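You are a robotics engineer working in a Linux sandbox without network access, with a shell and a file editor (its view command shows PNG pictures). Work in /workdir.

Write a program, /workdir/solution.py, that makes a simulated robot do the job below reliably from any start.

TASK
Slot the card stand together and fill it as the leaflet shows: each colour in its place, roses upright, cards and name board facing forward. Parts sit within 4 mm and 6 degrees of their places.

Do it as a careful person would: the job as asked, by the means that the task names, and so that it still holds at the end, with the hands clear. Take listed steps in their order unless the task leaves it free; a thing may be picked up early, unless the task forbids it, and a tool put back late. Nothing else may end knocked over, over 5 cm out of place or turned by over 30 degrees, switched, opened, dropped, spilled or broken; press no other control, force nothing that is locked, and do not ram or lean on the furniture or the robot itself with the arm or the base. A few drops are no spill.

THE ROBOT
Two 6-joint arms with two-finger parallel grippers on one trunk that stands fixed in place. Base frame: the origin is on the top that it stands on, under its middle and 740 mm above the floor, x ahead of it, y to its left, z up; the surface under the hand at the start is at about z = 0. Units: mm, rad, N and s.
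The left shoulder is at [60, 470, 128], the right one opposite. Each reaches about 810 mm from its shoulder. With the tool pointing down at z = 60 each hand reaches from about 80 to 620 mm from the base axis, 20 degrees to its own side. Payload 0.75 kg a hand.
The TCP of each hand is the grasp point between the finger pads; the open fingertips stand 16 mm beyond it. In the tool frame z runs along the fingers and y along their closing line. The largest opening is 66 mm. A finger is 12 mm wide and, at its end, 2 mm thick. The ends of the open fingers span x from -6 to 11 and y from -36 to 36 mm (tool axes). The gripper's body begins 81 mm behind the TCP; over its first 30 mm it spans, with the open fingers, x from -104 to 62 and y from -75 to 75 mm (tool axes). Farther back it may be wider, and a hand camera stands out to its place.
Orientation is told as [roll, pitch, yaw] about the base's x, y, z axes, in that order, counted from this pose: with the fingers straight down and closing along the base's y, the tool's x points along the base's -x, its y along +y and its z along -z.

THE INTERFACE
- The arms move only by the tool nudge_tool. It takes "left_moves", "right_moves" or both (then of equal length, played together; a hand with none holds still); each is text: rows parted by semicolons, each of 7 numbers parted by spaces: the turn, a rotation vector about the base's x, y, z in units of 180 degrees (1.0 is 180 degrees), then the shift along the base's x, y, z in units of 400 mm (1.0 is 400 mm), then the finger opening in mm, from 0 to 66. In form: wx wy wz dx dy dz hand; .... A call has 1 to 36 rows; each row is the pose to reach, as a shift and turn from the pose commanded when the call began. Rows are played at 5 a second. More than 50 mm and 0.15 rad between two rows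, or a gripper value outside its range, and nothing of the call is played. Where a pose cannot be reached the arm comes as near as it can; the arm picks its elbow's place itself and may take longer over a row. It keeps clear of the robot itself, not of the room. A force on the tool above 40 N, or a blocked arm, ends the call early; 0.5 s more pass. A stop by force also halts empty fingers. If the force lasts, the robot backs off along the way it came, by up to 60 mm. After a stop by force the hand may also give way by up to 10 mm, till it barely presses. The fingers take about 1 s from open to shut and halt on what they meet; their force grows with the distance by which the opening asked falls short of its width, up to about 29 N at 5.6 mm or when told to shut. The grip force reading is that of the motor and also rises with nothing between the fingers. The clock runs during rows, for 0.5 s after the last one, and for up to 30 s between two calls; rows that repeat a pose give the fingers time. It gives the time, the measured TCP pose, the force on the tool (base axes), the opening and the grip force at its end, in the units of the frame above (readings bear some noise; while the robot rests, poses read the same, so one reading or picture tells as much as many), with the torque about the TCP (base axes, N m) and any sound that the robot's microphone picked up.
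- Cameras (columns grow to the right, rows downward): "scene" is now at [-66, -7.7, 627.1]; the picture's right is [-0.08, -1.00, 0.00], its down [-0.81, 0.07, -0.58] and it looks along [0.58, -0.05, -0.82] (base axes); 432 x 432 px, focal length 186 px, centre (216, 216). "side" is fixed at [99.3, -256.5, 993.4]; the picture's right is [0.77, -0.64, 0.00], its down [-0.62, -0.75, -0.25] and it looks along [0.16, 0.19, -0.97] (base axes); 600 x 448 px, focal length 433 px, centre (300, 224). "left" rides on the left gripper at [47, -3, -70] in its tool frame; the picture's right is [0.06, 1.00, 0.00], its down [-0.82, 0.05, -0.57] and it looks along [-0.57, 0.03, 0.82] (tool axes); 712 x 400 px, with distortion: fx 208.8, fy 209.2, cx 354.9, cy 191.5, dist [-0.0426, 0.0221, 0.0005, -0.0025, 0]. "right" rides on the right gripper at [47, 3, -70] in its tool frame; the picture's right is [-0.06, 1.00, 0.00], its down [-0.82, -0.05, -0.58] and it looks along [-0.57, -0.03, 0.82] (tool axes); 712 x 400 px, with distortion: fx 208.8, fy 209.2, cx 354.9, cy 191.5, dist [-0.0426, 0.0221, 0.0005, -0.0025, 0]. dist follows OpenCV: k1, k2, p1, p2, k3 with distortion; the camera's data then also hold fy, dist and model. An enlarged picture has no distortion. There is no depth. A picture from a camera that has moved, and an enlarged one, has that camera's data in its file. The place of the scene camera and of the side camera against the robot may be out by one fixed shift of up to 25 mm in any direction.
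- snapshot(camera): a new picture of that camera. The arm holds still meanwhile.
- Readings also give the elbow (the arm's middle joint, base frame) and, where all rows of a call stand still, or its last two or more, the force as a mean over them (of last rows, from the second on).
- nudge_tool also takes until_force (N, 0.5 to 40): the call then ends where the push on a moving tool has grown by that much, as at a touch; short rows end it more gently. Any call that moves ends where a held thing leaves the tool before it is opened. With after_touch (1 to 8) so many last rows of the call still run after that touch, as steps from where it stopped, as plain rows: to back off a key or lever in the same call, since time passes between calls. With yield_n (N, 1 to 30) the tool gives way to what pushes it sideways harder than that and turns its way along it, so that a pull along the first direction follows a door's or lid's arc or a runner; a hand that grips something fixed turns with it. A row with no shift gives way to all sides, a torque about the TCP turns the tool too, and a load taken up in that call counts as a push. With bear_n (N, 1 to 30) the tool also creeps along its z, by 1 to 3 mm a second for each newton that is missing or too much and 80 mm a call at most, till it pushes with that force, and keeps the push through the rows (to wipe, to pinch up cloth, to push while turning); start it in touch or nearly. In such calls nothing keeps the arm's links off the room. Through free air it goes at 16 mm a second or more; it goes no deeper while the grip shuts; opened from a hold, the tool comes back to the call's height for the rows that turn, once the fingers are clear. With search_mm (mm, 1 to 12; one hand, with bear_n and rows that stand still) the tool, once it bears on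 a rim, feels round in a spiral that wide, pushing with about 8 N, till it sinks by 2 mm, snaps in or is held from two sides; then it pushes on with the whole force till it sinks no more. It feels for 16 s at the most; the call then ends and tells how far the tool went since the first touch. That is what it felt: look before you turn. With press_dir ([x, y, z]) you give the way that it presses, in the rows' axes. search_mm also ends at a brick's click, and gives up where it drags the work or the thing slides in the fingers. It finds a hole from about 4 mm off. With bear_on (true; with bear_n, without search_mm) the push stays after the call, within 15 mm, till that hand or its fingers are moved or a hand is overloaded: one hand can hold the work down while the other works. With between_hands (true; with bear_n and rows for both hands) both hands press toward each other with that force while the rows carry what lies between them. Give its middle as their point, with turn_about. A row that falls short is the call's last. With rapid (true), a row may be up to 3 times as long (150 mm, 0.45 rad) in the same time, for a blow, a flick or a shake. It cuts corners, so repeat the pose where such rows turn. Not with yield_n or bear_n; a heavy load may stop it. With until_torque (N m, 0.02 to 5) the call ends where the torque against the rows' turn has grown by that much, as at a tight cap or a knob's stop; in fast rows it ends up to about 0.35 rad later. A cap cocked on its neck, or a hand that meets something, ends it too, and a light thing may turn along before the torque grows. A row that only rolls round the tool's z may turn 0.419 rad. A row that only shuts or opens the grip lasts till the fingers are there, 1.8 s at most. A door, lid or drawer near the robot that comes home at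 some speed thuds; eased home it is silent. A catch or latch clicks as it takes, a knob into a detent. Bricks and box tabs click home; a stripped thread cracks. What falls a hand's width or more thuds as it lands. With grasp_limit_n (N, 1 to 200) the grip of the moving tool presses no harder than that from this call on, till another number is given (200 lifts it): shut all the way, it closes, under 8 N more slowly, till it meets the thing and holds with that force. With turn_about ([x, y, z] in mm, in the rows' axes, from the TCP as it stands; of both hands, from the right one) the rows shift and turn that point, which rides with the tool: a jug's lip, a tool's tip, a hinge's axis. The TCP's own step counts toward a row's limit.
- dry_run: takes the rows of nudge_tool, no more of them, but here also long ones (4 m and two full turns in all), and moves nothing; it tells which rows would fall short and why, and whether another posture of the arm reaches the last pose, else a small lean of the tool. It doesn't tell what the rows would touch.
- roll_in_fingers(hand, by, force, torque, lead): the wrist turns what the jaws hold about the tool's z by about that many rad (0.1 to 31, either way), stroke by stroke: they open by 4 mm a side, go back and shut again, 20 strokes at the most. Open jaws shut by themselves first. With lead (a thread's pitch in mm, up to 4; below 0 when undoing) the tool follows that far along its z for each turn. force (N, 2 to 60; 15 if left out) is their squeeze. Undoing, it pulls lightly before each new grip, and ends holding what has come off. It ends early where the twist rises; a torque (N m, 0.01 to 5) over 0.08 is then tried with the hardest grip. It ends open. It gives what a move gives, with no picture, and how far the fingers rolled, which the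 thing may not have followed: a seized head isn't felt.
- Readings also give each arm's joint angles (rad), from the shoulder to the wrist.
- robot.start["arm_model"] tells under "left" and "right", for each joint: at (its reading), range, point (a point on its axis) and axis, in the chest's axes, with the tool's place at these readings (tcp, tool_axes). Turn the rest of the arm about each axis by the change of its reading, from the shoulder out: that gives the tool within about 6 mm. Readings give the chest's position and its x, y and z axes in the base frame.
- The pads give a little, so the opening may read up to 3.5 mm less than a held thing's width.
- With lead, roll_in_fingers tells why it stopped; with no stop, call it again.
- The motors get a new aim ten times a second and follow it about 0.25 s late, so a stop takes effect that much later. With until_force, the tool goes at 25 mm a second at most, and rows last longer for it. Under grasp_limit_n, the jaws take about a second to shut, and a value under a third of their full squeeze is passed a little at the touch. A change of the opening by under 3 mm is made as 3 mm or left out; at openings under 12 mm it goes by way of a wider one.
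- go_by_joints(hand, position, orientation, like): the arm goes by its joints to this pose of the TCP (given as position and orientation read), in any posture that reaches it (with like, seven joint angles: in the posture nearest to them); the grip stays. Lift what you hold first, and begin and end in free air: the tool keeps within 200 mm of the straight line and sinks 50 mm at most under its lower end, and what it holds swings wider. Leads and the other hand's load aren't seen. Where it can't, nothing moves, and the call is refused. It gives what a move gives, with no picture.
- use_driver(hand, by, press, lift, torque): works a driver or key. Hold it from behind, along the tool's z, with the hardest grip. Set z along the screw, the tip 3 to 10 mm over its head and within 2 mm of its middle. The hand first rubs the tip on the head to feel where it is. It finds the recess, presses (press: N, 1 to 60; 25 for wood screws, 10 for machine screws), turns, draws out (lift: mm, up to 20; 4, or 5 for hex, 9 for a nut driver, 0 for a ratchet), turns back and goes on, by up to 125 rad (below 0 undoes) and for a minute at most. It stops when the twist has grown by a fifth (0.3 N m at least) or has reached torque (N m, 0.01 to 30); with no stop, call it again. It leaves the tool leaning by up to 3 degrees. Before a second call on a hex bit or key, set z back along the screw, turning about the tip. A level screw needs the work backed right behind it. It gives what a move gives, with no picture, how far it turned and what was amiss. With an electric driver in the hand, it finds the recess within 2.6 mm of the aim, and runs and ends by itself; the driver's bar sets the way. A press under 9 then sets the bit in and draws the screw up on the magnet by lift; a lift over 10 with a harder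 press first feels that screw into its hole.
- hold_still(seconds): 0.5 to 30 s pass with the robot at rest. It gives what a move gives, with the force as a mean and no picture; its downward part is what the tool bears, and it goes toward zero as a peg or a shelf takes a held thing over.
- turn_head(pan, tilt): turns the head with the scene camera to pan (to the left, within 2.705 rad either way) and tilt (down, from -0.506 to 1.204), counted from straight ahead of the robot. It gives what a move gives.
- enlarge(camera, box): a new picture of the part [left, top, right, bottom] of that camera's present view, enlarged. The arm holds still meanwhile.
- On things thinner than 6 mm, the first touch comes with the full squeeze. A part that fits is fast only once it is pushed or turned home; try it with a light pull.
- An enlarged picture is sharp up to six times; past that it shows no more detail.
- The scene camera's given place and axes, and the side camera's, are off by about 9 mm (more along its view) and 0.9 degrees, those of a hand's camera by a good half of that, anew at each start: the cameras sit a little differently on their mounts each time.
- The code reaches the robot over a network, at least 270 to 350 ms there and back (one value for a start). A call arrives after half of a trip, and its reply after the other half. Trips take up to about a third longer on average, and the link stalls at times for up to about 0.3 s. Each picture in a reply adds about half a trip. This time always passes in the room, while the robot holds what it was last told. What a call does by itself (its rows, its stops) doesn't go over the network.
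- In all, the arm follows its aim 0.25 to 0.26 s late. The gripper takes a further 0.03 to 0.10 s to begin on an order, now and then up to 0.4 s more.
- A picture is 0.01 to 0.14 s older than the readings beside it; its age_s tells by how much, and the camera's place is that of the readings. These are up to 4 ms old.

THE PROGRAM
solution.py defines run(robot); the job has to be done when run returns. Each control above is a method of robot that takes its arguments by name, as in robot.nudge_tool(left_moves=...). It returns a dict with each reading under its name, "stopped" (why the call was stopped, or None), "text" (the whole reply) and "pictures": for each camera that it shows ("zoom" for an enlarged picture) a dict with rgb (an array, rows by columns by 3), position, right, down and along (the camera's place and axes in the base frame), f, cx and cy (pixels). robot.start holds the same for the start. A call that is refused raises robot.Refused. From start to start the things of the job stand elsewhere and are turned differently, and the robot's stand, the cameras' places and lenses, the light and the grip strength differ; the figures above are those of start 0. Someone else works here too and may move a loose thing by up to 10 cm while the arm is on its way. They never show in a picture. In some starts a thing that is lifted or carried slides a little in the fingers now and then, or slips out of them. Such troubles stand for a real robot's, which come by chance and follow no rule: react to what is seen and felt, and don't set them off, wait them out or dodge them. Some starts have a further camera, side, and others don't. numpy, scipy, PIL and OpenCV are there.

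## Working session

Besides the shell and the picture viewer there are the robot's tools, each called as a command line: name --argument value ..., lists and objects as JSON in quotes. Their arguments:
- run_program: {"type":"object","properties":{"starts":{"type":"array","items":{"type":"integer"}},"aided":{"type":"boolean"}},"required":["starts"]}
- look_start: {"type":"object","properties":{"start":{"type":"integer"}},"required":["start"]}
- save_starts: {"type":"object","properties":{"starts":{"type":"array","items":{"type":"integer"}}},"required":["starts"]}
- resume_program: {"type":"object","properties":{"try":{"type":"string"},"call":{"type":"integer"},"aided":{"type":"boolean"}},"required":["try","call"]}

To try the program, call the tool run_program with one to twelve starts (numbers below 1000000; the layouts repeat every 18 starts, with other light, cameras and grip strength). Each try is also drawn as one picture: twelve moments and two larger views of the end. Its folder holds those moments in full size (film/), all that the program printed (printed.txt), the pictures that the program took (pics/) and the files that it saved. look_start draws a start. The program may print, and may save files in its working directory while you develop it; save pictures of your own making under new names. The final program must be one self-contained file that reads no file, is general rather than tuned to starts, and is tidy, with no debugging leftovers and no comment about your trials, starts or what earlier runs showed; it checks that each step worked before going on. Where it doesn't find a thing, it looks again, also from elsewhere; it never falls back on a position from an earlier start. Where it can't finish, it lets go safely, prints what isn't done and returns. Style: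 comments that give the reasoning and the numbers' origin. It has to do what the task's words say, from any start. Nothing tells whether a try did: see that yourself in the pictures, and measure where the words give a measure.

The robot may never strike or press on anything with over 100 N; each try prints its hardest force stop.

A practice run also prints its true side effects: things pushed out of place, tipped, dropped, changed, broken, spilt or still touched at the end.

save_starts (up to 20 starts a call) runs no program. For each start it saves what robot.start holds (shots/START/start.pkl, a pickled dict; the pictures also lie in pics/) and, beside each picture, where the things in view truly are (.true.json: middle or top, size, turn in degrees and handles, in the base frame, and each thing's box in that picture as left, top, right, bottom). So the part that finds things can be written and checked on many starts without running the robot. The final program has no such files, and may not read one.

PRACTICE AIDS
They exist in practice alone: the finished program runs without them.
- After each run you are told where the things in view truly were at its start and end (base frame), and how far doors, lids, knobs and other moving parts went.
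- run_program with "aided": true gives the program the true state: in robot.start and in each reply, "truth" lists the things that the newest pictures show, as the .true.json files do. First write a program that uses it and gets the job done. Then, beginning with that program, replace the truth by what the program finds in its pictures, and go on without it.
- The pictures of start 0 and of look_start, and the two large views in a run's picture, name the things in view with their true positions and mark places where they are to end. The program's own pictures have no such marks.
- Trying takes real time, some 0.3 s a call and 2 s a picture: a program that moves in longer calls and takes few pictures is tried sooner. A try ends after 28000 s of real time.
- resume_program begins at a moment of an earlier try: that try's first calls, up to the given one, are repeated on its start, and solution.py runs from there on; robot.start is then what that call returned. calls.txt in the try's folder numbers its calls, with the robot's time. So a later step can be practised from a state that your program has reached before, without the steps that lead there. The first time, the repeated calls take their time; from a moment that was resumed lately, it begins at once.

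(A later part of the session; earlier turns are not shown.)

run_program --starts '[1,4,9,5,7,10,13,16]' --aided true

```text
start 1: the program ran to its end; ended at 1159 s after 609 calls; force stops 0; side effects: none; picture: runs/023_start1/film.png
truly, at the start (base frame, mm): card stand base middle [369.0, -80.0, 10.0], turned -178.0 degrees; stepped side panel middle [508.0, 138.0, 64.0], turned -157.0 degrees; stepped side panel middle [548.0, 155.0, 64.0], turned -157.0 degrees; card ledge middle [198.0, -284.0, 15.0], turned -86.0 degrees; card ledge middle [291.0, -292.0, 15.0], turned -93.0 degrees; card ledge middle [359.0, -298.0, 15.0], turned -100.0 degrees; name board middle [425.0, -325.0, 21.0], turned -89.0 degrees; back rail middle [467.0, -324.0, 25.0], turned -89.0 degrees; greeting card middle [296.0, 128.0, 50.0], turned -81.0 degrees; greeting card middle [339.0, 244.0, 50.0], turned -81.0 degrees; greeting card middle [232.0, 119.0, 50.0], turned -81.0 degrees; greeting card middle [351.0, 137.0, 50.0], turned -81.0 degrees; greeting card middle [216.0, 225.0, 50.0], turned -81.0 degrees; greeting card middle [280.0, 235.0, 50.0], turned -81.0 degrees; wide slotted block middle [286.0, 181.0, 10.0], turned -81.0 degrees; short slotted block middle [528.0, 147.0, 8.0], turned -67.0 degrees
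truly, at the end (base frame, mm): card stand base middle [369.0, -80.0, 10.0], turned -178.0 degrees; stepped side panel middle [299.0, -83.0, 65.0], turned -178.0 degrees; stepped side panel middle [439.0, -77.0, 65.0], turned -178.0 degrees; card ledge middle [369.0, -77.0, 68.0], turned 2.0 degrees; card ledge middle [370.0, -110.0, 98.0], turned 2.0 degrees; card ledge middle [367.0, -45.0, 38.0], turned -178.0 degrees; name board middle [366.0, -21.0, 36.0], turned -178.0 degrees; back rail middle [371.0, -135.0, 114.0], turned -178.0 degrees; greeting card middle [296.0, 128.0, 50.0], turned -81.0 degrees; greeting card middle [339.0, 244.0, 50.0], turned -81.0 degrees; greeting card middle [232.0, 118.0, 50.0], turned -81.0 degrees; greeting card middle [351.0, 137.0, 50.0], turned -81.0 degrees; greeting card middle [359.0, 31.0, 13.0], turned -177.0 degrees; greeting card middle [280.0, 235.0, 50.0], turned -81.0 degrees; long locking wedge middle [294.0, 435.0, 11.0], turned -90.0 degrees; letterpress chase middle [319.0, 600.0, 10.0], turned -90.0 degrees
DROP ledge [402. -86. 170.]
Setback: the held part has left the fingers
DROP name board [ 427. -176.  157.]
Setback: the held part has left the fingers
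DROP card [395. -47. 174.]
Setback: the held part has left the fingers
Setback: the fingers cannot get at the purple
Setback: the fingers cannot get at the purple
Setback: the fingers cannot get at the purple
Setback: the fingers cannot get at the purple
Setback: the fingers cannot get at the purple
Setback: the fingers cannot get at the purple
Setback: the fingers cannot get at the purple
Not done: purple card, red card, blue card, green card, pink card, yellow card
DONE

start 4: the program ran to its end; ended at 1721 s after 797 calls; force stops 0; side effects: none; picture: runs/023_start4/film.png
truly, at the start (base frame, mm): card stand base middle [255.0, 3.0, 10.0], turned 105.0 degrees; stepped side panel middle [465.0, 245.0, 64.0], turned 142.0 degrees; stepped side panel middle [499.0, 218.0, 64.0], turned 142.0 degrees; card ledge middle [106.0, -225.0, 15.0], turned 88.0 degrees; card ledge middle [269.0, -274.0, 15.0], turned -76.0 degrees; card ledge middle [365.0, -307.0, 15.0], turned -89.0 degrees; name board middle [419.0, -267.0, 21.0], turned -86.0 degrees; back rail middle [461.0, -265.0, 25.0], turned -86.0 degrees; greeting card middle [280.0, 237.0, 50.0], turned -104.0 degrees; greeting card middle [365.0, 327.0, 50.0], turned -104.0 degrees; greeting card middle [217.0, 253.0, 50.0], turned -104.0 degrees; greeting card middle [333.0, 223.0, 50.0], turned -104.0 degrees; greeting card middle [244.0, 358.0, 50.0], turned -104.0 degrees; greeting card middle [307.0, 342.0, 50.0], turned -104.0 degrees; wide slotted block middle [291.0, 290.0, 10.0], turned -104.0 degrees; low slotted block middle [440.0, -266.0, 7.0], turned -86.0 degrees
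truly, at the end (base frame, mm): card stand base middle [255.0, 3.0, 10.0], turned 105.0 degrees; stepped side panel middle [273.0, -65.0, 65.0], turned -75.0 degrees; stepped side panel middle [237.0, 71.0, 65.0], turned -75.0 degrees; card ledge middle [284.0, 11.0, 98.0], turned -75.0 degrees; card ledge middle [252.0, 2.0, 68.0], turned 105.0 degrees; card ledge middle [220.0, -6.0, 38.0], turned 105.0 degrees; name board middle [198.0, -13.0, 36.0], turned -75.0 degrees; back rail middle [308.0, 17.0, 114.0], turned -75.0 degrees; greeting card middle [273.0, 239.0, 50.0], turned -104.0 degrees; greeting card middle [364.0, 327.0, 50.0], turned -104.0 degrees; greeting card middle [216.0, 254.0, 50.0], turned -104.0 degrees; greeting card middle [337.0, 223.0, 50.0], turned -104.0 degrees; greeting card middle [284.0, 153.0, 21.0], turned -69.0 degrees; greeting card middle [306.0, 342.0, 50.0], turned -104.0 degrees; long locking wedge middle [294.0, 535.0, 11.0], turned -90.0 degrees; short locking wedge middle [294.0, 450.0, 11.0], turned -90.0 degrees
DROP panel [255.  69. 104.]
Setback: the held part has left the fingers
DROP back rail [354. -15. 155.]
Setback: the held part has left the fingers
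Setback: stopped in row 7 (right hand): the held thing left the tool; the commanded pose is now the measured one
DROP card [291. 197. 230.]
Setback: the held part has left the fingers
Setback: the purple is not to be found
Setback: the purple is not to be found
Setback: the purple is not to be found
Setback: the purple is not to be found
Setback: the purple is not to be found
Setback: the purple is not to be found
Setback: the purple is not to be found
Not done: purple card, red card, blue card, green card, pink card, yellow card
DONE

start 9: the program ran to its end; ended at 1323 s after 699 calls; force stops 0; side effects: none; picture: runs/023_start9/film.png
truly, at the start (base frame, mm): card stand base middle [274.0, -32.0, 10.0], turned 175.0 degrees; stepped side panel middle [525.0, 195.0, 64.0], turned -166.0 degrees; stepped side panel middle [568.0, 206.0, 64.0], turned -166.0 degrees; card ledge middle [127.0, -243.0, 15.0], turned 90.0 degrees; card ledge middle [298.0, -276.0, 15.0], turned -84.0 degrees; card ledge middle [387.0, -264.0, 15.0], turned -84.0 degrees; name board middle [448.0, -272.0, 21.0], turned -83.0 degrees; back rail middle [490.0, -266.0, 25.0], turned -83.0 degrees; greeting card middle [246.0, 208.0, 50.0], turned -63.0 degrees; greeting card middle [252.0, 332.0, 50.0], turned -63.0 degrees; greeting card middle [188.0, 179.0, 50.0], turned -63.0 degrees; greeting card middle [296.0, 233.0, 50.0], turned -63.0 degrees; greeting card middle [140.0, 276.0, 50.0], turned -63.0 degrees; greeting card middle [198.0, 305.0, 50.0], turned -63.0 degrees; wide slotted block middle [220.0, 255.0, 10.0], turned -63.0 degrees; short slotted block middle [547.0, 201.0, 8.0], turned -76.0 degrees
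truly, at the end (base frame, mm): card stand base middle [273.0, -30.0, 10.0], turned 175.0 degrees; stepped side panel middle [343.0, -36.0, 65.0], turned 175.0 degrees; stepped side panel middle [204.0, -24.0, 65.0], turned 175.0 degrees; card ledge middle [273.0, -28.0, 68.0], turned 175.0 degrees; card ledge middle [271.0, -60.0, 98.0], turned -5.0 degrees; card ledge middle [277.0, 5.0, 38.0], turned 175.0 degrees; name board middle [278.0, 28.0, 36.0], turned 175.0 degrees; back rail middle [269.0, -85.0, 114.0], turned 175.0 degrees; greeting card middle [246.0, 208.0, 50.0], turned -64.0 degrees; greeting card middle [252.0, 332.0, 50.0], turned -64.0 degrees; greeting card middle [188.0, 179.0, 50.0], turned -64.0 degrees; greeting card middle [295.0, 233.0, 50.0], turned -64.0 degrees; greeting card middle [318.0, 116.0, 2.0], turned -113.0 degrees; greeting card middle [198.0, 305.0, 50.0], turned -64.0 degrees; long locking wedge middle [294.0, 535.0, 11.0], turned -90.0 degrees; short locking wedge middle [294.0, 450.0, 11.0], turned -90.0 degrees
DROP ledge [ 385. -138.  183.]
Setback: the held part has left the fingers
Setback: the name board is not where it was
Setback: the name board does not come between the fingers
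DROP name board [344. -99. 270.]
Setback: the held part has left the fingers
DROP card [311. -13. 174.]
Setback: the held part has left the fingers
Setback: the fingers cannot get at the purple
Setback: the fingers cannot get at the purple
Setback: the fingers cannot get at the purple
Setback: the fingers cannot get at the purple
Setback: the fingers cannot get at the purple
Setback: the fingers cannot get at the purple
Setback: the fingers cannot get at the purple
Not done: purple card, red card, blue card, green card, pink card, yellow card
DONE

start 5: the program ran to its end; ended at 1206 s after 605 calls; force stops 0; side effects: none; picture: runs/023_start5/film.png
truly, at the start (base frame, mm): card stand base middle [327.0, -105.0, 10.0], turned -91.0 degrees; stepped side panel middle [549.0, 110.0, 64.0], turned -177.0 degrees; stepped side panel middle [593.0, 112.0, 64.0], turned -177.0 degrees; card ledge middle [182.0, -252.0, 15.0], turned -88.0 degrees; card ledge middle [249.0, -372.0, 15.0], turned -100.0 degrees; card ledge middle [335.0, -360.0, 15.0], turned 82.0 degrees; name board middle [404.0, -379.0, 21.0], turned -95.0 degrees; back rail middle [446.0, -382.0, 25.0], turned -95.0 degrees; greeting card middle [255.0, 122.0, 50.0], turned -68.0 degrees; greeting card middle [270.0, 245.0, 50.0], turned -68.0 degrees; greeting card middle [194.0, 98.0, 50.0], turned -68.0 degrees; greeting card middle [306.0, 143.0, 50.0], turned -68.0 degrees; greeting card middle [154.0, 198.0, 50.0], turned -68.0 degrees; greeting card middle [214.0, 222.0, 50.0], turned -68.0 degrees; wide slotted block middle [232.0, 171.0, 10.0], turned -68.0 degrees; low slotted block middle [425.0, -381.0, 7.0], turned -95.0 degrees
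truly, at the end (base frame, mm): card stand base middle [327.0, -105.0, 10.0], turned -91.0 degrees; stepped side panel middle [328.0, -35.0, 65.0], turned -91.0 degrees; stepped side panel middle [326.0, -175.0, 65.0], turned -91.0 degrees; card ledge middle [292.0, -104.0, 38.0], turned 89.0 degrees; card ledge middle [357.0, -106.0, 98.0], turned 89.0 degrees; card ledge middle [324.0, -105.0, 68.0], turned -91.0 degrees; name board middle [268.0, -104.0, 36.0], turned -91.0 degrees; back rail middle [382.0, -106.0, 114.0], turned -91.0 degrees; greeting card middle [254.0, 122.0, 50.0], turned -68.0 degrees; greeting card middle [270.0, 245.0, 50.0], turned -68.0 degrees; greeting card middle [192.0, 99.0, 50.0], turned -68.0 degrees; greeting card middle [306.0, 143.0, 50.0], turned -68.0 degrees; greeting card middle [359.0, -55.0, 140.0], turned -91.0 degrees; greeting card middle [214.0, 222.0, 50.0], turned -68.0 degrees; wide slotted block middle [232.0, 171.0, 10.0], turned -68.0 degrees; short slotted block middle [570.0, 111.0, 8.0], turned -86.0 degrees
DROP panel [437.  32. 134.]
Setback: the held part has left the fingers
Setback: the panel is not where it was
DROP back rail [ 394. -122.  161.]
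Setback: the held part has left the fingers
DROP card [239.  44. 218.]
Setback: the held part has left the fingers
CRASH SystemError('enough')

start 7: the program ran to its end; ended at 1348 s after 688 calls; force stops 0; side effects: none; picture: runs/023_start7/film.png
truly, at the start (base frame, mm): card stand base middle [221.0, 89.0, 10.0], turned 164.0 degrees; stepped side panel middle [479.0, 343.0, 64.0], turned -154.0 degrees; stepped side panel middle [518.0, 362.0, 64.0], turned -154.0 degrees; card ledge middle [256.0, -182.0, 15.0], turned 98.0 degrees; card ledge middle [312.0, -165.0, 15.0], turned -90.0 degrees; card ledge middle [134.0, -194.0, 15.0], turned -97.0 degrees; name board middle [364.0, -154.0, 21.0], turned -82.0 degrees; back rail middle [405.0, -148.0, 25.0], turned -82.0 degrees; greeting card middle [255.0, 319.0, 50.0], turned -114.0 degrees; greeting card middle [353.0, 394.0, 50.0], turned -114.0 degrees; greeting card middle [195.0, 345.0, 50.0], turned -114.0 degrees; greeting card middle [305.0, 297.0, 50.0], turned -114.0 degrees; greeting card middle [239.0, 444.0, 50.0], turned -114.0 degrees; greeting card middle [298.0, 418.0, 50.0], turned -114.0 degrees; wide slotted block middle [274.0, 370.0, 10.0], turned -114.0 degrees; bright roller middle [365.0, -692.0, 24.0], turned 0.0 degrees
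truly, at the end (base frame, mm): card stand base middle [221.0, 89.0, 10.0], turned 164.0 degrees; stepped side panel middle [289.0, 71.0, 65.0], turned -16.0 degrees; stepped side panel middle [154.0, 108.0, 65.0], turned -16.0 degrees; card ledge middle [221.0, 87.0, 68.0], turned -16.0 degrees; card ledge middle [229.0, 119.0, 98.0], turned 164.0 degrees; card ledge middle [211.0, 56.0, 38.0], turned 164.0 degrees; name board middle [205.0, 33.0, 36.0], turned -16.0 degrees; back rail middle [236.0, 143.0, 114.0], turned -16.0 degrees; greeting card middle [254.0, 320.0, 50.0], turned -113.0 degrees; greeting card middle [352.0, 395.0, 50.0], turned -113.0 degrees; greeting card middle [192.0, 346.0, 50.0], turned -113.0 degrees; greeting card middle [304.0, 298.0, 50.0], turned -113.0 degrees; greeting card middle [249.0, 447.0, 22.0], turned 164.0 degrees; greeting card middle [298.0, 418.0, 50.0], turned -113.0 degrees; short locking wedge middle [294.0, 550.0, 11.0], turned -90.0 degrees; double bearing block middle [184.0, -565.0, 18.0], turned -90.0 degrees
Setback: stopped in row 8 (left hand): the held thing left the tool; the commanded pose is now the measured one
DROP ledge [176. -43. 106.]
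Setback: the held part has left the fingers
DROP name board [267. -15.  80.]
Setback: the held part has left the fingers
DROP card [245. 387. 165.]
Setback: the held part has left the fingers
Setback: the fingers cannot get at the purple
Setback: the fingers cannot get at the purple
Setback: the fingers cannot get at the purple
Setback: the fingers cannot get at the purple
Setback: the fingers cannot get at the purple
Setback: the fingers cannot get at the purple
Setback: the fingers cannot get at the purple
Not done: purple card, red card, blue card, green card, pink card, yellow card
DONE

start 10: the program ran to its end; ended at 1440 s after 698 calls; force stops 0; side effects: none; picture: runs/023_start10/film.png
truly, at the start (base frame, mm): card stand base middle [338.0, -60.0, 10.0], turned 167.0 degrees; stepped side panel middle [469.0, 151.0, 64.0], turned -170.0 degrees; stepped side panel middle [512.0, 158.0, 64.0], turned -170.0 degrees; card ledge middle [220.0, -332.0, 15.0], turned -88.0 degrees; card ledge middle [28.0, -202.0, 15.0], turned -102.0 degrees; card ledge middle [284.0, -316.0, 15.0], turned -86.0 degrees; name board middle [376.0, -344.0, 21.0], turned -108.0 degrees; back rail middle [416.0, -357.0, 25.0], turned -108.0 degrees; greeting card middle [257.0, 150.0, 50.0], turned -95.0 degrees; greeting card middle [326.0, 252.0, 50.0], turned -95.0 degrees; greeting card middle [193.0, 155.0, 50.0], turned -95.0 degrees; greeting card middle [312.0, 145.0, 50.0], turned -95.0 degrees; greeting card middle [202.0, 263.0, 50.0], turned -95.0 degrees; greeting card middle [267.0, 257.0, 50.0], turned -95.0 degrees; wide slotted block middle [260.0, 204.0, 10.0], turned -95.0 degrees; card stand leaflet middle [581.0, -190.0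, 133.0], turned -91.0 degrees
truly, at the end (base frame, mm): card stand base middle [337.0, -58.0, 10.0], turned 167.0 degrees; stepped side panel middle [268.0, -43.0, 65.0], turned 167.0 degrees; stepped side panel middle [405.0, -74.0, 65.0], turned 167.0 degrees; card ledge middle [330.0, -88.0, 98.0], turned -13.0 degrees; card ledge middle [344.0, -24.0, 38.0], turned 167.0 degrees; card ledge middle [337.0, -56.0, 68.0], turned -13.0 degrees; name board middle [350.0, -2.0, 36.0], turned 167.0 degrees; back rail middle [324.0, -112.0, 114.0], turned -13.0 degrees; greeting card middle [263.0, 150.0, 50.0], turned -94.0 degrees; greeting card middle [336.0, 252.0, 50.0], turned -94.0 degrees; greeting card middle [203.0, 154.0, 50.0], turned -94.0 degrees; greeting card middle [330.0, 144.0, 50.0], turned -94.0 degrees; greeting card middle [379.0, -97.0, 140.0], turned 167.0 degrees; greeting card middle [279.0, 257.0, 50.0], turned -94.0 degrees; card stand leaflet middle [581.0, -190.0, 133.0], turned -91.0 degrees; low slotted block middle [391.0, -351.0, 7.0], turned -109.0 degrees
DROP back rail [ 393. -234.  143.]
Setback: the held part has left the fingers
Setback: the back rail has not been gripped
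Setback: the ledge is not where it was
DROP ledge [ 106. -106.  237.]
Setback: the held part has left the fingers
DROP card [248. 210. 165.]
Setback: the held part has left the fingers
Setback: the purple has not been gripped
Setback: the purple has not been gripped
CRASH SystemError('enough')

start 13: the program ran to its end; ended at 1257 s after 650 calls; force stops 0; side effects: none; picture: runs/023_start13/film.png
truly, at the start (base frame, mm): card stand base middle [209.0, 32.0, 10.0], turned -173.0 degrees; stepped side panel middle [500.0, 279.0, 64.0], turned 149.0 degrees; stepped side panel middle [537.0, 256.0, 64.0], turned 149.0 degrees; card ledge middle [34.0, -231.0, 15.0], turned -121.0 degrees; card ledge middle [179.0, -196.0, 15.0], turned 80.0 degrees; card ledge middle [286.0, -196.0, 15.0], turned -73.0 degrees; name board middle [381.0, -239.0, 21.0], turned -104.0 degrees; back rail middle [421.0, -249.0, 25.0], turned -104.0 degrees; greeting card middle [217.0, 286.0, 50.0], turned -124.0 degrees; greeting card middle [327.0, 342.0, 50.0], turned -124.0 degrees; greeting card middle [163.0, 322.0, 50.0], turned -124.0 degrees; greeting card middle [263.0, 255.0, 50.0], turned -124.0 degrees; greeting card middle [224.0, 411.0, 50.0], turned -124.0 degrees; greeting card middle [278.0, 375.0, 50.0], turned -124.0 degrees; card stand leaflet middle [576.0, -60.0, 133.0], turned -92.0 degrees; low slotted block middle [401.0, -244.0, 7.0], turned -104.0 degrees
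truly, at the end (base frame, mm): card stand base middle [209.0, 32.0, 10.0], turned -173.0 degrees; stepped side panel middle [278.0, 41.0, 65.0], turned 7.0 degrees; stepped side panel middle [139.0, 23.0, 65.0], turned 7.0 degrees; card ledge middle [213.0, -3.0, 38.0], turned -173.0 degrees; card ledge middle [205.0, 62.0, 98.0], turned 7.0 degrees; card ledge middle [209.0, 30.0, 68.0], turned -173.0 degrees; name board middle [216.0, -26.0, 36.0], turned 7.0 degrees; back rail middle [202.0, 87.0, 114.0], turned 7.0 degrees; greeting card middle [210.0, 290.0, 50.0], turned -124.0 degrees; greeting card middle [325.0, 343.0, 50.0], turned -124.0 degrees; greeting card middle [162.0, 322.0, 50.0], turned -124.0 degrees; greeting card middle [260.0, 257.0, 50.0], turned -124.0 degrees; greeting card middle [285.0, 192.0, 12.0], turned -45.0 degrees; greeting card middle [276.0, 376.0, 50.0], turned -124.0 degrees; short locking wedge middle [244.0, 500.0, 11.0], turned -90.0 degrees; long spacing bar middle [309.0, 545.0, 8.0], turned -88.0 degrees
DROP panel [416. 130. 124.]
Setback: the held part has left the fingers
Setback: a pose was out of reach
DROP name board [279. -83.  79.]
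Setback: the held part has left the fingers
DROP card [238. 264. 191.]
Setback: the held part has left the fingers
Setback: the fingers cannot get at the purple
Setback: the fingers cannot get at the purple
Setback: the fingers cannot get at the purple
Setback: the fingers cannot get at the purple
Setback: the fingers cannot get at the purple
Setback: the fingers cannot get at the purple
Setback: the fingers cannot get at the purple
Not done: purple card, red card, blue card, green card, pink card, yellow card
DONE

start 16: the program ran to its end; ended at 1021 s after 480 calls; force stops 0; side effects: none; picture: runs/023_start16/film.png
truly, at the start (base frame, mm): card stand base middle [224.0, -21.0, 10.0], turned -172.0 degrees; stepped side panel middle [455.0, 269.0, 64.0], turned 159.0 degrees; stepped side panel middle [497.0, 253.0, 64.0], turned 159.0 degrees; card ledge middle [251.0, -316.0, 15.0], turned 83.0 degrees; card ledge middle [321.0, -291.0, 15.0], turned -88.0 degrees; card ledge middle [369.0, -267.0, 15.0], turned -89.0 degrees; name board middle [416.0, -323.0, 21.0], turned -91.0 degrees; back rail middle [458.0, -324.0, 25.0], turned -91.0 degrees; greeting card middle [259.0, 212.0, 50.0], turned -66.0 degrees; greeting card middle [269.0, 335.0, 50.0], turned -66.0 degrees; greeting card middle [200.0, 185.0, 50.0], turned -66.0 degrees; greeting card middle [309.0, 234.0, 50.0], turned -66.0 degrees; greeting card middle [156.0, 283.0, 50.0], turned -66.0 degrees; greeting card middle [215.0, 310.0, 50.0], turned -66.0 degrees; wide slotted block middle [235.0, 260.0, 10.0], turned -66.0 degrees; short slotted block middle [476.0, 261.0, 8.0], turned -111.0 degrees
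truly, at the end (base frame, mm): card stand base middle [224.0, -21.0, 10.0], turned -172.0 degrees; stepped side panel middle [295.0, -12.0, 65.0], turned 8.0 degrees; stepped side panel middle [156.0, -31.0, 65.0], turned 8.0 degrees; card ledge middle [230.0, -61.0, 42.0], turned 8.0 degrees; card ledge middle [321.0, -291.0, 15.0], turned -88.0 degrees; card ledge middle [369.0, -267.0, 15.0], turned -89.0 degrees; name board middle [413.0, -323.0, 21.0], turned -91.0 degrees; back rail middle [219.0, 34.0, 114.0], turned 8.0 degrees; greeting card middle [259.0, 212.0, 50.0], turned -66.0 degrees; greeting card middle [269.0, 335.0, 50.0], turned -66.0 degrees; greeting card middle [200.0, 185.0, 50.0], turned -66.0 degrees; greeting card middle [309.0, 234.0, 50.0], turned -66.0 degrees; greeting card middle [156.0, 283.0, 50.0], turned -66.0 degrees; greeting card middle [215.0, 310.0, 50.0], turned -66.0 degrees; long locking wedge middle [294.0, 535.0, 11.0], turned -90.0 degrees; short locking wedge middle [294.0, 450.0, 11.0], turned -90.0 degrees
DROP back rail [ 415. -155.  119.]
Setback: the held part has left the fingers
DROP ledge [226. -71.  94.]
Setback: the held part has left the fingers
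Setback: the ledge had to be drawn out
Setback: the ledge had to be drawn out
Setback: the ledge had to be drawn out
Setback: the ledge had to be drawn out
Setback: the ledge had to be drawn out
Setback: the fingers cannot get at the ledge
Setback: the fingers cannot get at the ledge
Not done: front ledge, middle ledge, back ledge, name board, purple card, red card, blue card, green card, pink card, yellow card
DONE
```

```bash
cd /workdir; ls; ls dev runs | head -100; wc -l dev/p*.py dev/h_dev.py; cat dev/mk.sh
```

```text
__pycache__
bak
data
dev
dump.py
mont.py
pics
runs
shots
solution.py
start0
dev:
an1.py
an2.py
an3.py
an4.py
dbg.py
dbg2.py
ed.py
h_dev.py
he.pkl
kin.py
mk.sh
p1_geom.py
p2_parts.py
p3_vision.py
p4_arm.py
p5_plan.py
p6_find.py
p7_job.py
plot.py
poses.pkl
rect.py
run.sh
t1.py
t10.py
t11.py
t12.py
t13.py
t2.py
t20.py
t21.py
t22.py
t3.py
t4.py
t5.py
t6.py
t7.py
t8.py
t9.py
tile.py
x1.py
x2.py
x3.py
x4.py
x5.py
x6.py
x7.py
x8.py
x9.py
x_common.py
x_drop.py

runs:
002_start1
003_start0
004_start0
005_start0
005_start1
005_start2
006_start4
007_start0
007_start3
007_start9
008_start0
008_start3
008_start9
009_start0
010_start0
011_start9
012_start0
012_start1
012_start2
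012_start3
012_start4
012_start5
012_start6
012_start7
012_start8
013_start10
013_start11
013_start12
013_start13
013_start14
013_start15
013_start16
013_start17
013_start9
014_start12
014_start4
015_start4
016_start4
017_start0
017_start14
017_start3
017_start4
017_start5
017_start7
018_start19
018_start20
018_start24
   270 dev/p1_geom.py
    92 dev/p2_parts.py
   416 dev/p3_vision.py
   282 dev/p4_arm.py
   482 dev/p5_plan.py
   304 dev/p6_find.py
   711 dev/p7_job.py
    10 dev/plot.py
    74 dev/h_dev.py
  2641 total
#!/bin/bash
cd /workdir; cat dev/p[0-9]_*.py dev/h_dev.py "$@" > solution.py; python3 -m py_compile solution.py
mkdir -p bak; cp solution.py bak/solution_$(date +%d_%H%M).py
```

```bash
cd /workdir; cat dev/p1_geom.py dev/p2_parts.py
```

```text
import contextlib
import functools
import itertools
from dataclasses import dataclass, replace

import cv2
import numpy as np
from scipy.optimize import linear_sum_assignment
from scipy.sparse import csr_array
from scipy.sparse.csgraph import dijkstra
from scipy.spatial.transform import Rotation

cv2.setNumThreads(1)
DEG = np.pi / 180
UP = np.array([0.0, 0, 1])
HALF_TURN = np.diag([-1.0, -1, 1, 1])
ANY_TURNS = Rotation.random(500, random_state=0).as_matrix()


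# ----------------------------------------------------------------------------
# Poses (4 x 4 matrices, mm)
# ----------------------------------------------------------------------------

def turn(vector):
    return cv2.Rodrigues(np.asarray(vector, float))[0]


def turn_vector(matrix):
    return Rotation.from_matrix(matrix[:3, :3]).as_rotvec()


def pose(place=(0, 0, 0), rotation=(0, 0, 0)):
    """The pose with this place and rotation (a matrix or a rotation vector)."""
    out = np.eye(4)
    out[:3, :3] = rotation if np.ndim(rotation) == 2 else turn(rotation)
    out[:3, 3] = place
    return out


def poses_about(pivot, rotations, places):
    """A stack of poses with these rotations that put a point of the posed thing at these places."""
    out = np.tile(np.eye(4), (len(rotations), 1, 1))
    out[:, :3, :3], out[:, :3, 3] = rotations, places - rotations @ pivot
    return out


def all_poses(pivot, rotations, places):
    """The same, for every rotation at every place."""
    return poses_about(pivot, np.repeat(rotations, len(places), axis=0), np.tile(places, (len(rotations), 1)))


def flat(x, y, yaw, z=0.0):
    return pose((x, y, z), (0, 0, yaw))


def inv(p):
    return pose(-p[:3, :3].T @ p[:3, 3], p[:3, :3].T)


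def apply(p, points):
    return np.asarray(points, float) @ p[:3, :3].T + p[:3, 3]


def carried(poses, pieces):
    """Pieces (m, 8, 3) at each of n poses: (n, m, 8, 3)."""
    return pieces @ np.swapaxes(poses[:, None, :3, :3], -1, -2) + poses[:, None, None, :3, 3]


def shifted(p, shift):
    return pose(shift) @ p


def backed(tool, far):
    """A tool pose drawn back along its fingers."""
    return tool @ pose((0, 0, -far))


def twist(p):
    return np.r_[p[:3, 3], turn_vector(p)]


def adjoint(p):
    """Carries a small shift and turn from a pose's own axes into those it is given in."""
    out = np.zeros((6, 6))
    x, y, z = p[:3, 3]
    out[:3, :3] = out[3:, 3:] = p[:3, :3]
    out[:3, 3:] = np.array([[0, -z, y], [z, 0, -x], [-y, x, 0]]) @ p[:3, :3]
    return out


def angle_between(a, b):
    return np.linalg.norm(turn_vector(inv(a) @ b))


def yaw_of(p):
    return np.arctan2(p[1, 0], p[0, 0])


def unit(v):
    return v / np.maximum(np.linalg.norm(v, axis=-1, keepdims=True), 1e-9)


def between(a, b, share):
    """The pose that lies this share of the way from a to b."""
    step = turn_vector(b[:3, :3] @ a[:3, :3].T)
    return pose(a[:3, 3] + share * (b[:3, 3] - a[:3, 3]), turn(share * step) @ a[:3, :3])


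# ----------------------------------------------------------------------------
# Shapes: unions of convex six-sided pieces
# ----------------------------------------------------------------------------

CORNER_BITS = np.array(list(itertools.product((0, 1), repeat=3)))
PIECE_EDGES = [(a, a | bit) for a in range(8) for bit in (1, 2, 4) if not a & bit]


def taper(low, high, z0, z1):
    """A piece with the section low = (x0, x1, y0, y1) at z0 and high at z1."""
    return np.array([[(low, high)[k][i], (low, high)[k][2 + j], (z0, z1)[k]]
                     for i, j, k in CORNER_BITS], float)


def box(x0, x1, y0, y1, z0, z1):
    return taper((x0, x1, y0, y1), (x0, x1, y0, y1), z0, z1)


def planes_of(piece):
    """Outward normals and offsets of the six sides."""
    planes = []
    for axis, end in itertools.product(range(3), (0, 1)):
        side = piece[CORNER_BITS[:, axis] == end]
        normal = unit(np.cross(side[3] - side[0], side[2] - side[1]))
        normal *= np.sign(normal @ (side.mean(0) - piece.mean(0)))
        planes.append([*normal, normal @ side.mean(0)])
    return np.array(planes)


def carve(block, cuts):
    """The boxes that are left of a block when the cuts are taken out of it."""
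    left = [tuple(block)]
    for cut in cuts:
        rests = []
        for rest in left:
            rest = list(rest)
            if any(cut[i] >= rest[i + 1] or cut[i + 1] <= rest[i] for i in (0, 2, 4)):
                rests.append(rest)
                continue
            for i in (4, 2, 0):
                if cut[i] > rest[i]:
                    rests.append(rest[:i + 1] + [cut[i]] + rest[i + 2:])
                    rest[i] = cut[i]
                if cut[i + 1] < rest[i + 1]:
                    rests.append(rest[:i] + [cut[i + 1]] + rest[i + 1:])
                    rest[i + 1] = cut[i + 1]
        left = rests
    return [box(*rest) for rest in left]


class Shape:
    """The edges are what pictures are fitted to, the solid what the arms keep clear of,
    and the plain pieces are where the shape's own colour shows."""

    def __init__(self, pieces, hollows=(), outline=True):
        self.pieces = np.array(pieces)
        self.planes = np.array([planes_of(piece) for piece in pieces])
        self.low = self.pieces.min((0, 1))
        self.high = self.pieces.max((0, 1))
        self.middle = (self.low + self.high) / 2
        self.corners = box(*np.c_[self.low, self.high].ravel())
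        self.hull = planes_of(self.corners)[None]
        self.hollows = np.reshape(hollows, (-1, 3, 2))
        self.solid = self.plain = self.pieces
        self.edges = self.find_edges() if outline else np.zeros((0, 2, 3))

    def distance(self, points):
        """How far points lie outside (never too much), below 0 inside."""
        heights = points @ self.planes[..., :3].reshape(-1, 3).T - self.planes[..., 3].ravel()
        return heights.reshape(len(points), -1, 6).max(2).min(1)

    def symmetries(self):
        """The turns about its middle that leave it about the same box to look at."""
        size, turns = self.high - self.low, Rotation.create_group("O").as_matrix().round()
        return poses_about(self.middle, turns[abs(abs(turns) @ size - size).max(1) < 5], self.middle)

    def find_edges(self):
        """The creases of the union: stretches of the pieces' edges round which
        the solid fills neither half of a small ring nor all of it."""
        ring = (np.arange(16) + 0.5) * np.pi / 8
        lines = {}
        for piece in self.pieces:
            for a, b in piece[PIECE_EDGES]:
                along = unit(b - a)
                across = unit(np.cross(along, np.eye(3)[np.argmin(abs(along))]))
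                circle = 0.1 * (np.outer(np.cos(ring), across) + np.outer(np.sin(ring), np.cross(along, across)))
                foot = a - (a @ along) * along
                marks = np.unique(np.clip(self.pieces.reshape(-1, 3) @ along, a @ along, b @ along).round(2))
                for start, end in zip(marks, marks[1:]):
                    filled = (self.distance(foot + (start + end) / 2 * along + circle) < 1e-6).sum()
                    if filled not in (8, 16):
                        lines.setdefault(tuple(np.r_[foot, along].round(3) + 0.0), []).append([start, end])
        edges = []
        for line, spans in lines.items():
            joined = []
            for start, end in sorted(spans):
                if joined and start <= joined[-1][1] + 0.01:
                    joined[-1][1] = max(end, joined[-1][1])
                else:
                    joined.append([start, end])
            edges += [line[:3] + np.outer(span, line[3:]) for span in joined if span[1] - span[0] > 2]
        return np.array(edges)

    def cast(self, origin, rays):
        """Where rays from one origin first meet the shape: their length factors
        (inf for a miss) and the normals there."""
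        reach = np.full(len(rays), np.inf)
        normals = np.zeros((len(rays), 3))
        within = ((origin >= self.low) & (origin <= self.high)).all()
        near = np.flatnonzero(np.isfinite(enter(self.hull, origin, rays)[0][:, 0]) | within)
        if len(near):
            lengths, sides = enter(self.planes, origin, rays[near])
            first = lengths.argmin(1)
            rows = np.arange(len(near))
            reach[near] = lengths[rows, first]
            normals[near] = self.planes[first, sides[rows, first], :3]
        return reach, normals


def enter(planes, origin, rays):
    """For each ray and convex piece: where it goes in, and through which side."""
    slopes = (rays @ planes[..., :3].reshape(-1, 3).T).reshape(len(rays), -1, 6)
    slopes[slopes == 0] = 1e-12
    crossings = (planes[..., 3] - planes[..., :3] @ origin) / slopes
    inward = np.where(slopes < 0, crossings, -np.inf)
    first = inward.max(2)
    last = np.where(slopes > 0, crossings, np.inf).min(2)
    return np.where((first <= last) & (first > 0), first, np.inf), inward.argmax(2)


def slotted(width, depth, height, slots=(), notches=()):
    """A block on its bottom centre. Slots (x, y, length, width, depth) are cut
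    from above, notches (x, width, depth) from below and right across."""
    cuts = [(x - a / 2, x + a / 2, y - b / 2, y + b / 2, height - d, height + 1) for x, y, a, b, d in slots]
    under = [(x - a / 2, x + a / 2, -depth, depth, -1, d) for x, a, d in notches]
    shape = Shape(carve((-width / 2, width / 2, -depth / 2, depth / 2, 0, height), cuts + under), cuts)
    shape.solid = shape.corners[None]
    return shape


def gaps(a, b):
    """How far apart convex pieces a[i] and b[i] are at the least, by the best separating axis."""
    edges = [piece[:, [4, 2, 1]] - piece[:, :1] for piece in (a, b)]
    fans = edges + [piece[:, [3, 5, 6]] - piece[:, 7:] for piece in (a, b)]
    axes = [np.cross(fan, np.roll(fan, 1, 1)) for fan in fans]
    axes.append(np.cross(edges[0][:, :, None], edges[1][:, None]).reshape(-1, 9, 3))
    axes = np.swapaxes(unit(np.concatenate(axes, 1) + 1e-6 * UP), 1, 2)
    a, b = a @ axes, b @ axes
    return np.maximum(b.min(1) - a.max(1), a.min(1) - b.max(1)).max(1)


def clearance(moving, fixed, most=45.0):
    """For pieces (n, m, 8, 3), the gap to the nearest of the fixed pieces: (n, m)."""
    out = np.full(moving.shape[:2], most)
    low, high = moving.min(2)[:, :, None], moving.max(2)[:, :, None]
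    for first in range(0, len(moving), 40):
        rows = slice(first, first + 40)
        apart = np.maximum(low[rows] - fixed.max(1), fixed.min(1) - high[rows]).max(-1)
        n, m, k = np.nonzero(apart < most)
        np.minimum.at(out[rows], (n, m), np.maximum(gaps(moving[rows][n, m], fixed[k]), apart[n, m, k]))
    return out


# ----------------------------------------------------------------------------
# The kit. Sizes are measured from close-up pictures of the parts. Every part has
# its origin at its bottom centre and the stand's axes: x to the right as seen
# from the front, y from the front to the back, z up.
# ----------------------------------------------------------------------------

PANEL_X = 70.0      # the panels, and all notches that take them, are at +-70
JOINT = 6.8         # width of a slot or notch for a 6 mm board
CARD_X = 50.2       # middles of the two card slots of a ledge
CARD_DEPTH = 18.0
BASE_TOP = 19.0
PANEL_FOOT = 6.0    # floor of the base's slots


def stepped_panel():
    """The side panel as columns (front, back, height); posts have a 1 mm bevel."""
    seats = [(-62.4, -55.6, 20), (-49.6, -22.8, 24), (-17.0, 9.8, 54), (15.6, 42.4, 84), (51.0, 57.8, 102)]
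    posts = [(-70, -62.4, 32), (-55.6, -49.6, 32), (-22.8, -17.0, 62), (9.8, 15.6, 92),
             (42.4, 51.0, 118), (57.8, 70, 118)]
    pieces = [box(-3, 3, a, b, 0, top) for a, b, top in seats]
    for a, b, top in posts:
        pieces.append(box(-3, 3, a, b, 0, top - 1))
        pieces.append(taper((-3, 3, a, b), (-2, 2, a + 1, b - 1), top - 1, top))
    shape = Shape(pieces)
    shape.solid = np.array([box(-3, 3, a, b, 0, top) for a, b, top in seats + posts])
    return shape


def notches(depth):
    return [(x, JOINT, depth) for x in (-PANEL_X, PANEL_X)]


BASE = slotted(224, 162, BASE_TOP, [(x, 0, JOINT, 142, BASE_TOP - PANEL_FOOT) for x in (-PANEL_X, PANEL_X)])
PANEL = stepped_panel()
RAIL = slotted(208, 6, 40, notches=notches(14))
BOARD = slotted(208, 6, 32, notches=notches(6))
LEDGE = slotted(208, 26, 30, [(x, 0, 92.4, 4.4, CARD_DEPTH) for x in (-CARD_X, CARD_X)], notches(7))
CARD = slotted(90, 3, 90)
CARD.plain = np.array([box(-43, 43, -1, 1, 78, 88), box(-43, -36, -1, 1, 50, 78), box(36, 43, -1, 1, 50, 78)])
ROSE_RADIUS = 26.0  # of the white disc round the rose, which lies above the card's middle


def from_rose(points):
    return np.hypot(points[:, 0], points[:, 2] - 54)


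# The three blocks in which the parts stand ready.
PANEL_BLOCK = slotted(72, 160, 16, [(x, 0, 7.5, 144, 11) for x in (-22, 22)])
BOARD_BLOCK = slotted(110, 68, 13, [(0, y, 112, 7.5, 8) for y in (-21, 21)])
CARD_BLOCK = slotted(212, 148, 20, [(x, y, 94, 4.4, 15) for x in (-54, 54) for y in (-60, 0, 60)])

# The leaflet, on the middle of its lower edge; it leans back on a foot.
LEAFLET = Shape([taper((-210, 210, 0, 2), (-210, 210, 134, 136), 0, 265)])
LEAFLET.plain = np.array([taper((-205, 205, 2, 3), (-205, 205, 10, 11), 4, 20)])
LEAFLET.solid = np.array([taper((-210, 210, 0, 193), (-210, 210, 134, 140), 0, 265)])

# Colours (RGB) of faces that look up, in a picture in which the table has TABLE.
TABLE = np.array([125.0, 150, 175])
PALE_WOOD, DARK_WOOD, TEAL, BLACK = (180, 160, 122), (147, 118, 82), (55, 125, 125), (30, 31, 34)
PAPER = (225, 232, 236)
CARD_COLOURS = {"purple": (128, 108, 185), "red": (165, 60, 62), "blue": (100, 145, 205),
                "green": (90, 132, 85), "pink": (195, 130, 150), "yellow": (200, 172, 70)}

# A finger in tool axes, its inner face at y = 0: a wedge whose 10 x 1.6 mm end lies
# 16 mm beyond the TCP. Slopes are from the outlines in the hand cameras' pictures.
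TIP_Z = 16.0
TIP = np.array([3.6, 0, TIP_Z])
WIDEST = 66.0
EMPTY = 0.6     # shut on a card, the fingers read 1.5 mm or more


def finger_section(up):
    return -1.4 - 0.37 * up, 8.6 + 0.19 * up, 0.1 * up, 1.6 + 0.47 * up


FINGER_WEDGE = taper(finger_section(48), finger_section(0), TIP_Z - 48, TIP_Z)
FINGER_ROOT = [taper((-28, 28, 6.5, 27), finger_section(48), -48, TIP_Z - 48), box(-26, 28, 6.5, 27, -81, -48)]
FINGERS = {side: Shape([FINGER_WEDGE * [1, side, 1]]) for side in (1, -1)}
FINGER_ROOTS = {side: Shape([piece * [1, side, 1] for piece in FINGER_ROOT], outline=False) for side in (1, -1)}
# Behind the fingers: their rail, the camera housings on either side, and the wrist.
PALM = Shape([box(-38, 32, -75, 75, -122, -81), box(-120, -38, -26, 26, -140, -81),
              box(32, 62, -20, 20, -122, -81), box(-45, 40, -38, 38, -225, -122)], outline=False)
FOREARM = Shape([box(-30, 30, -32, 32, -35, 320)], outline=False)
UPPER_ARM = Shape([box(-25, 40, -42, 42, 0, 320)], outline=False)


def hand_pieces(width):
    """Both fingers at this opening, and the palm, in tool axes."""
    fingers = [np.r_[FINGERS[side].solid, FINGER_ROOTS[side].solid] + (0, side * width / 2, 0) for side in (1, -1)]
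    return np.concatenate(fingers + [PALM.solid])
```

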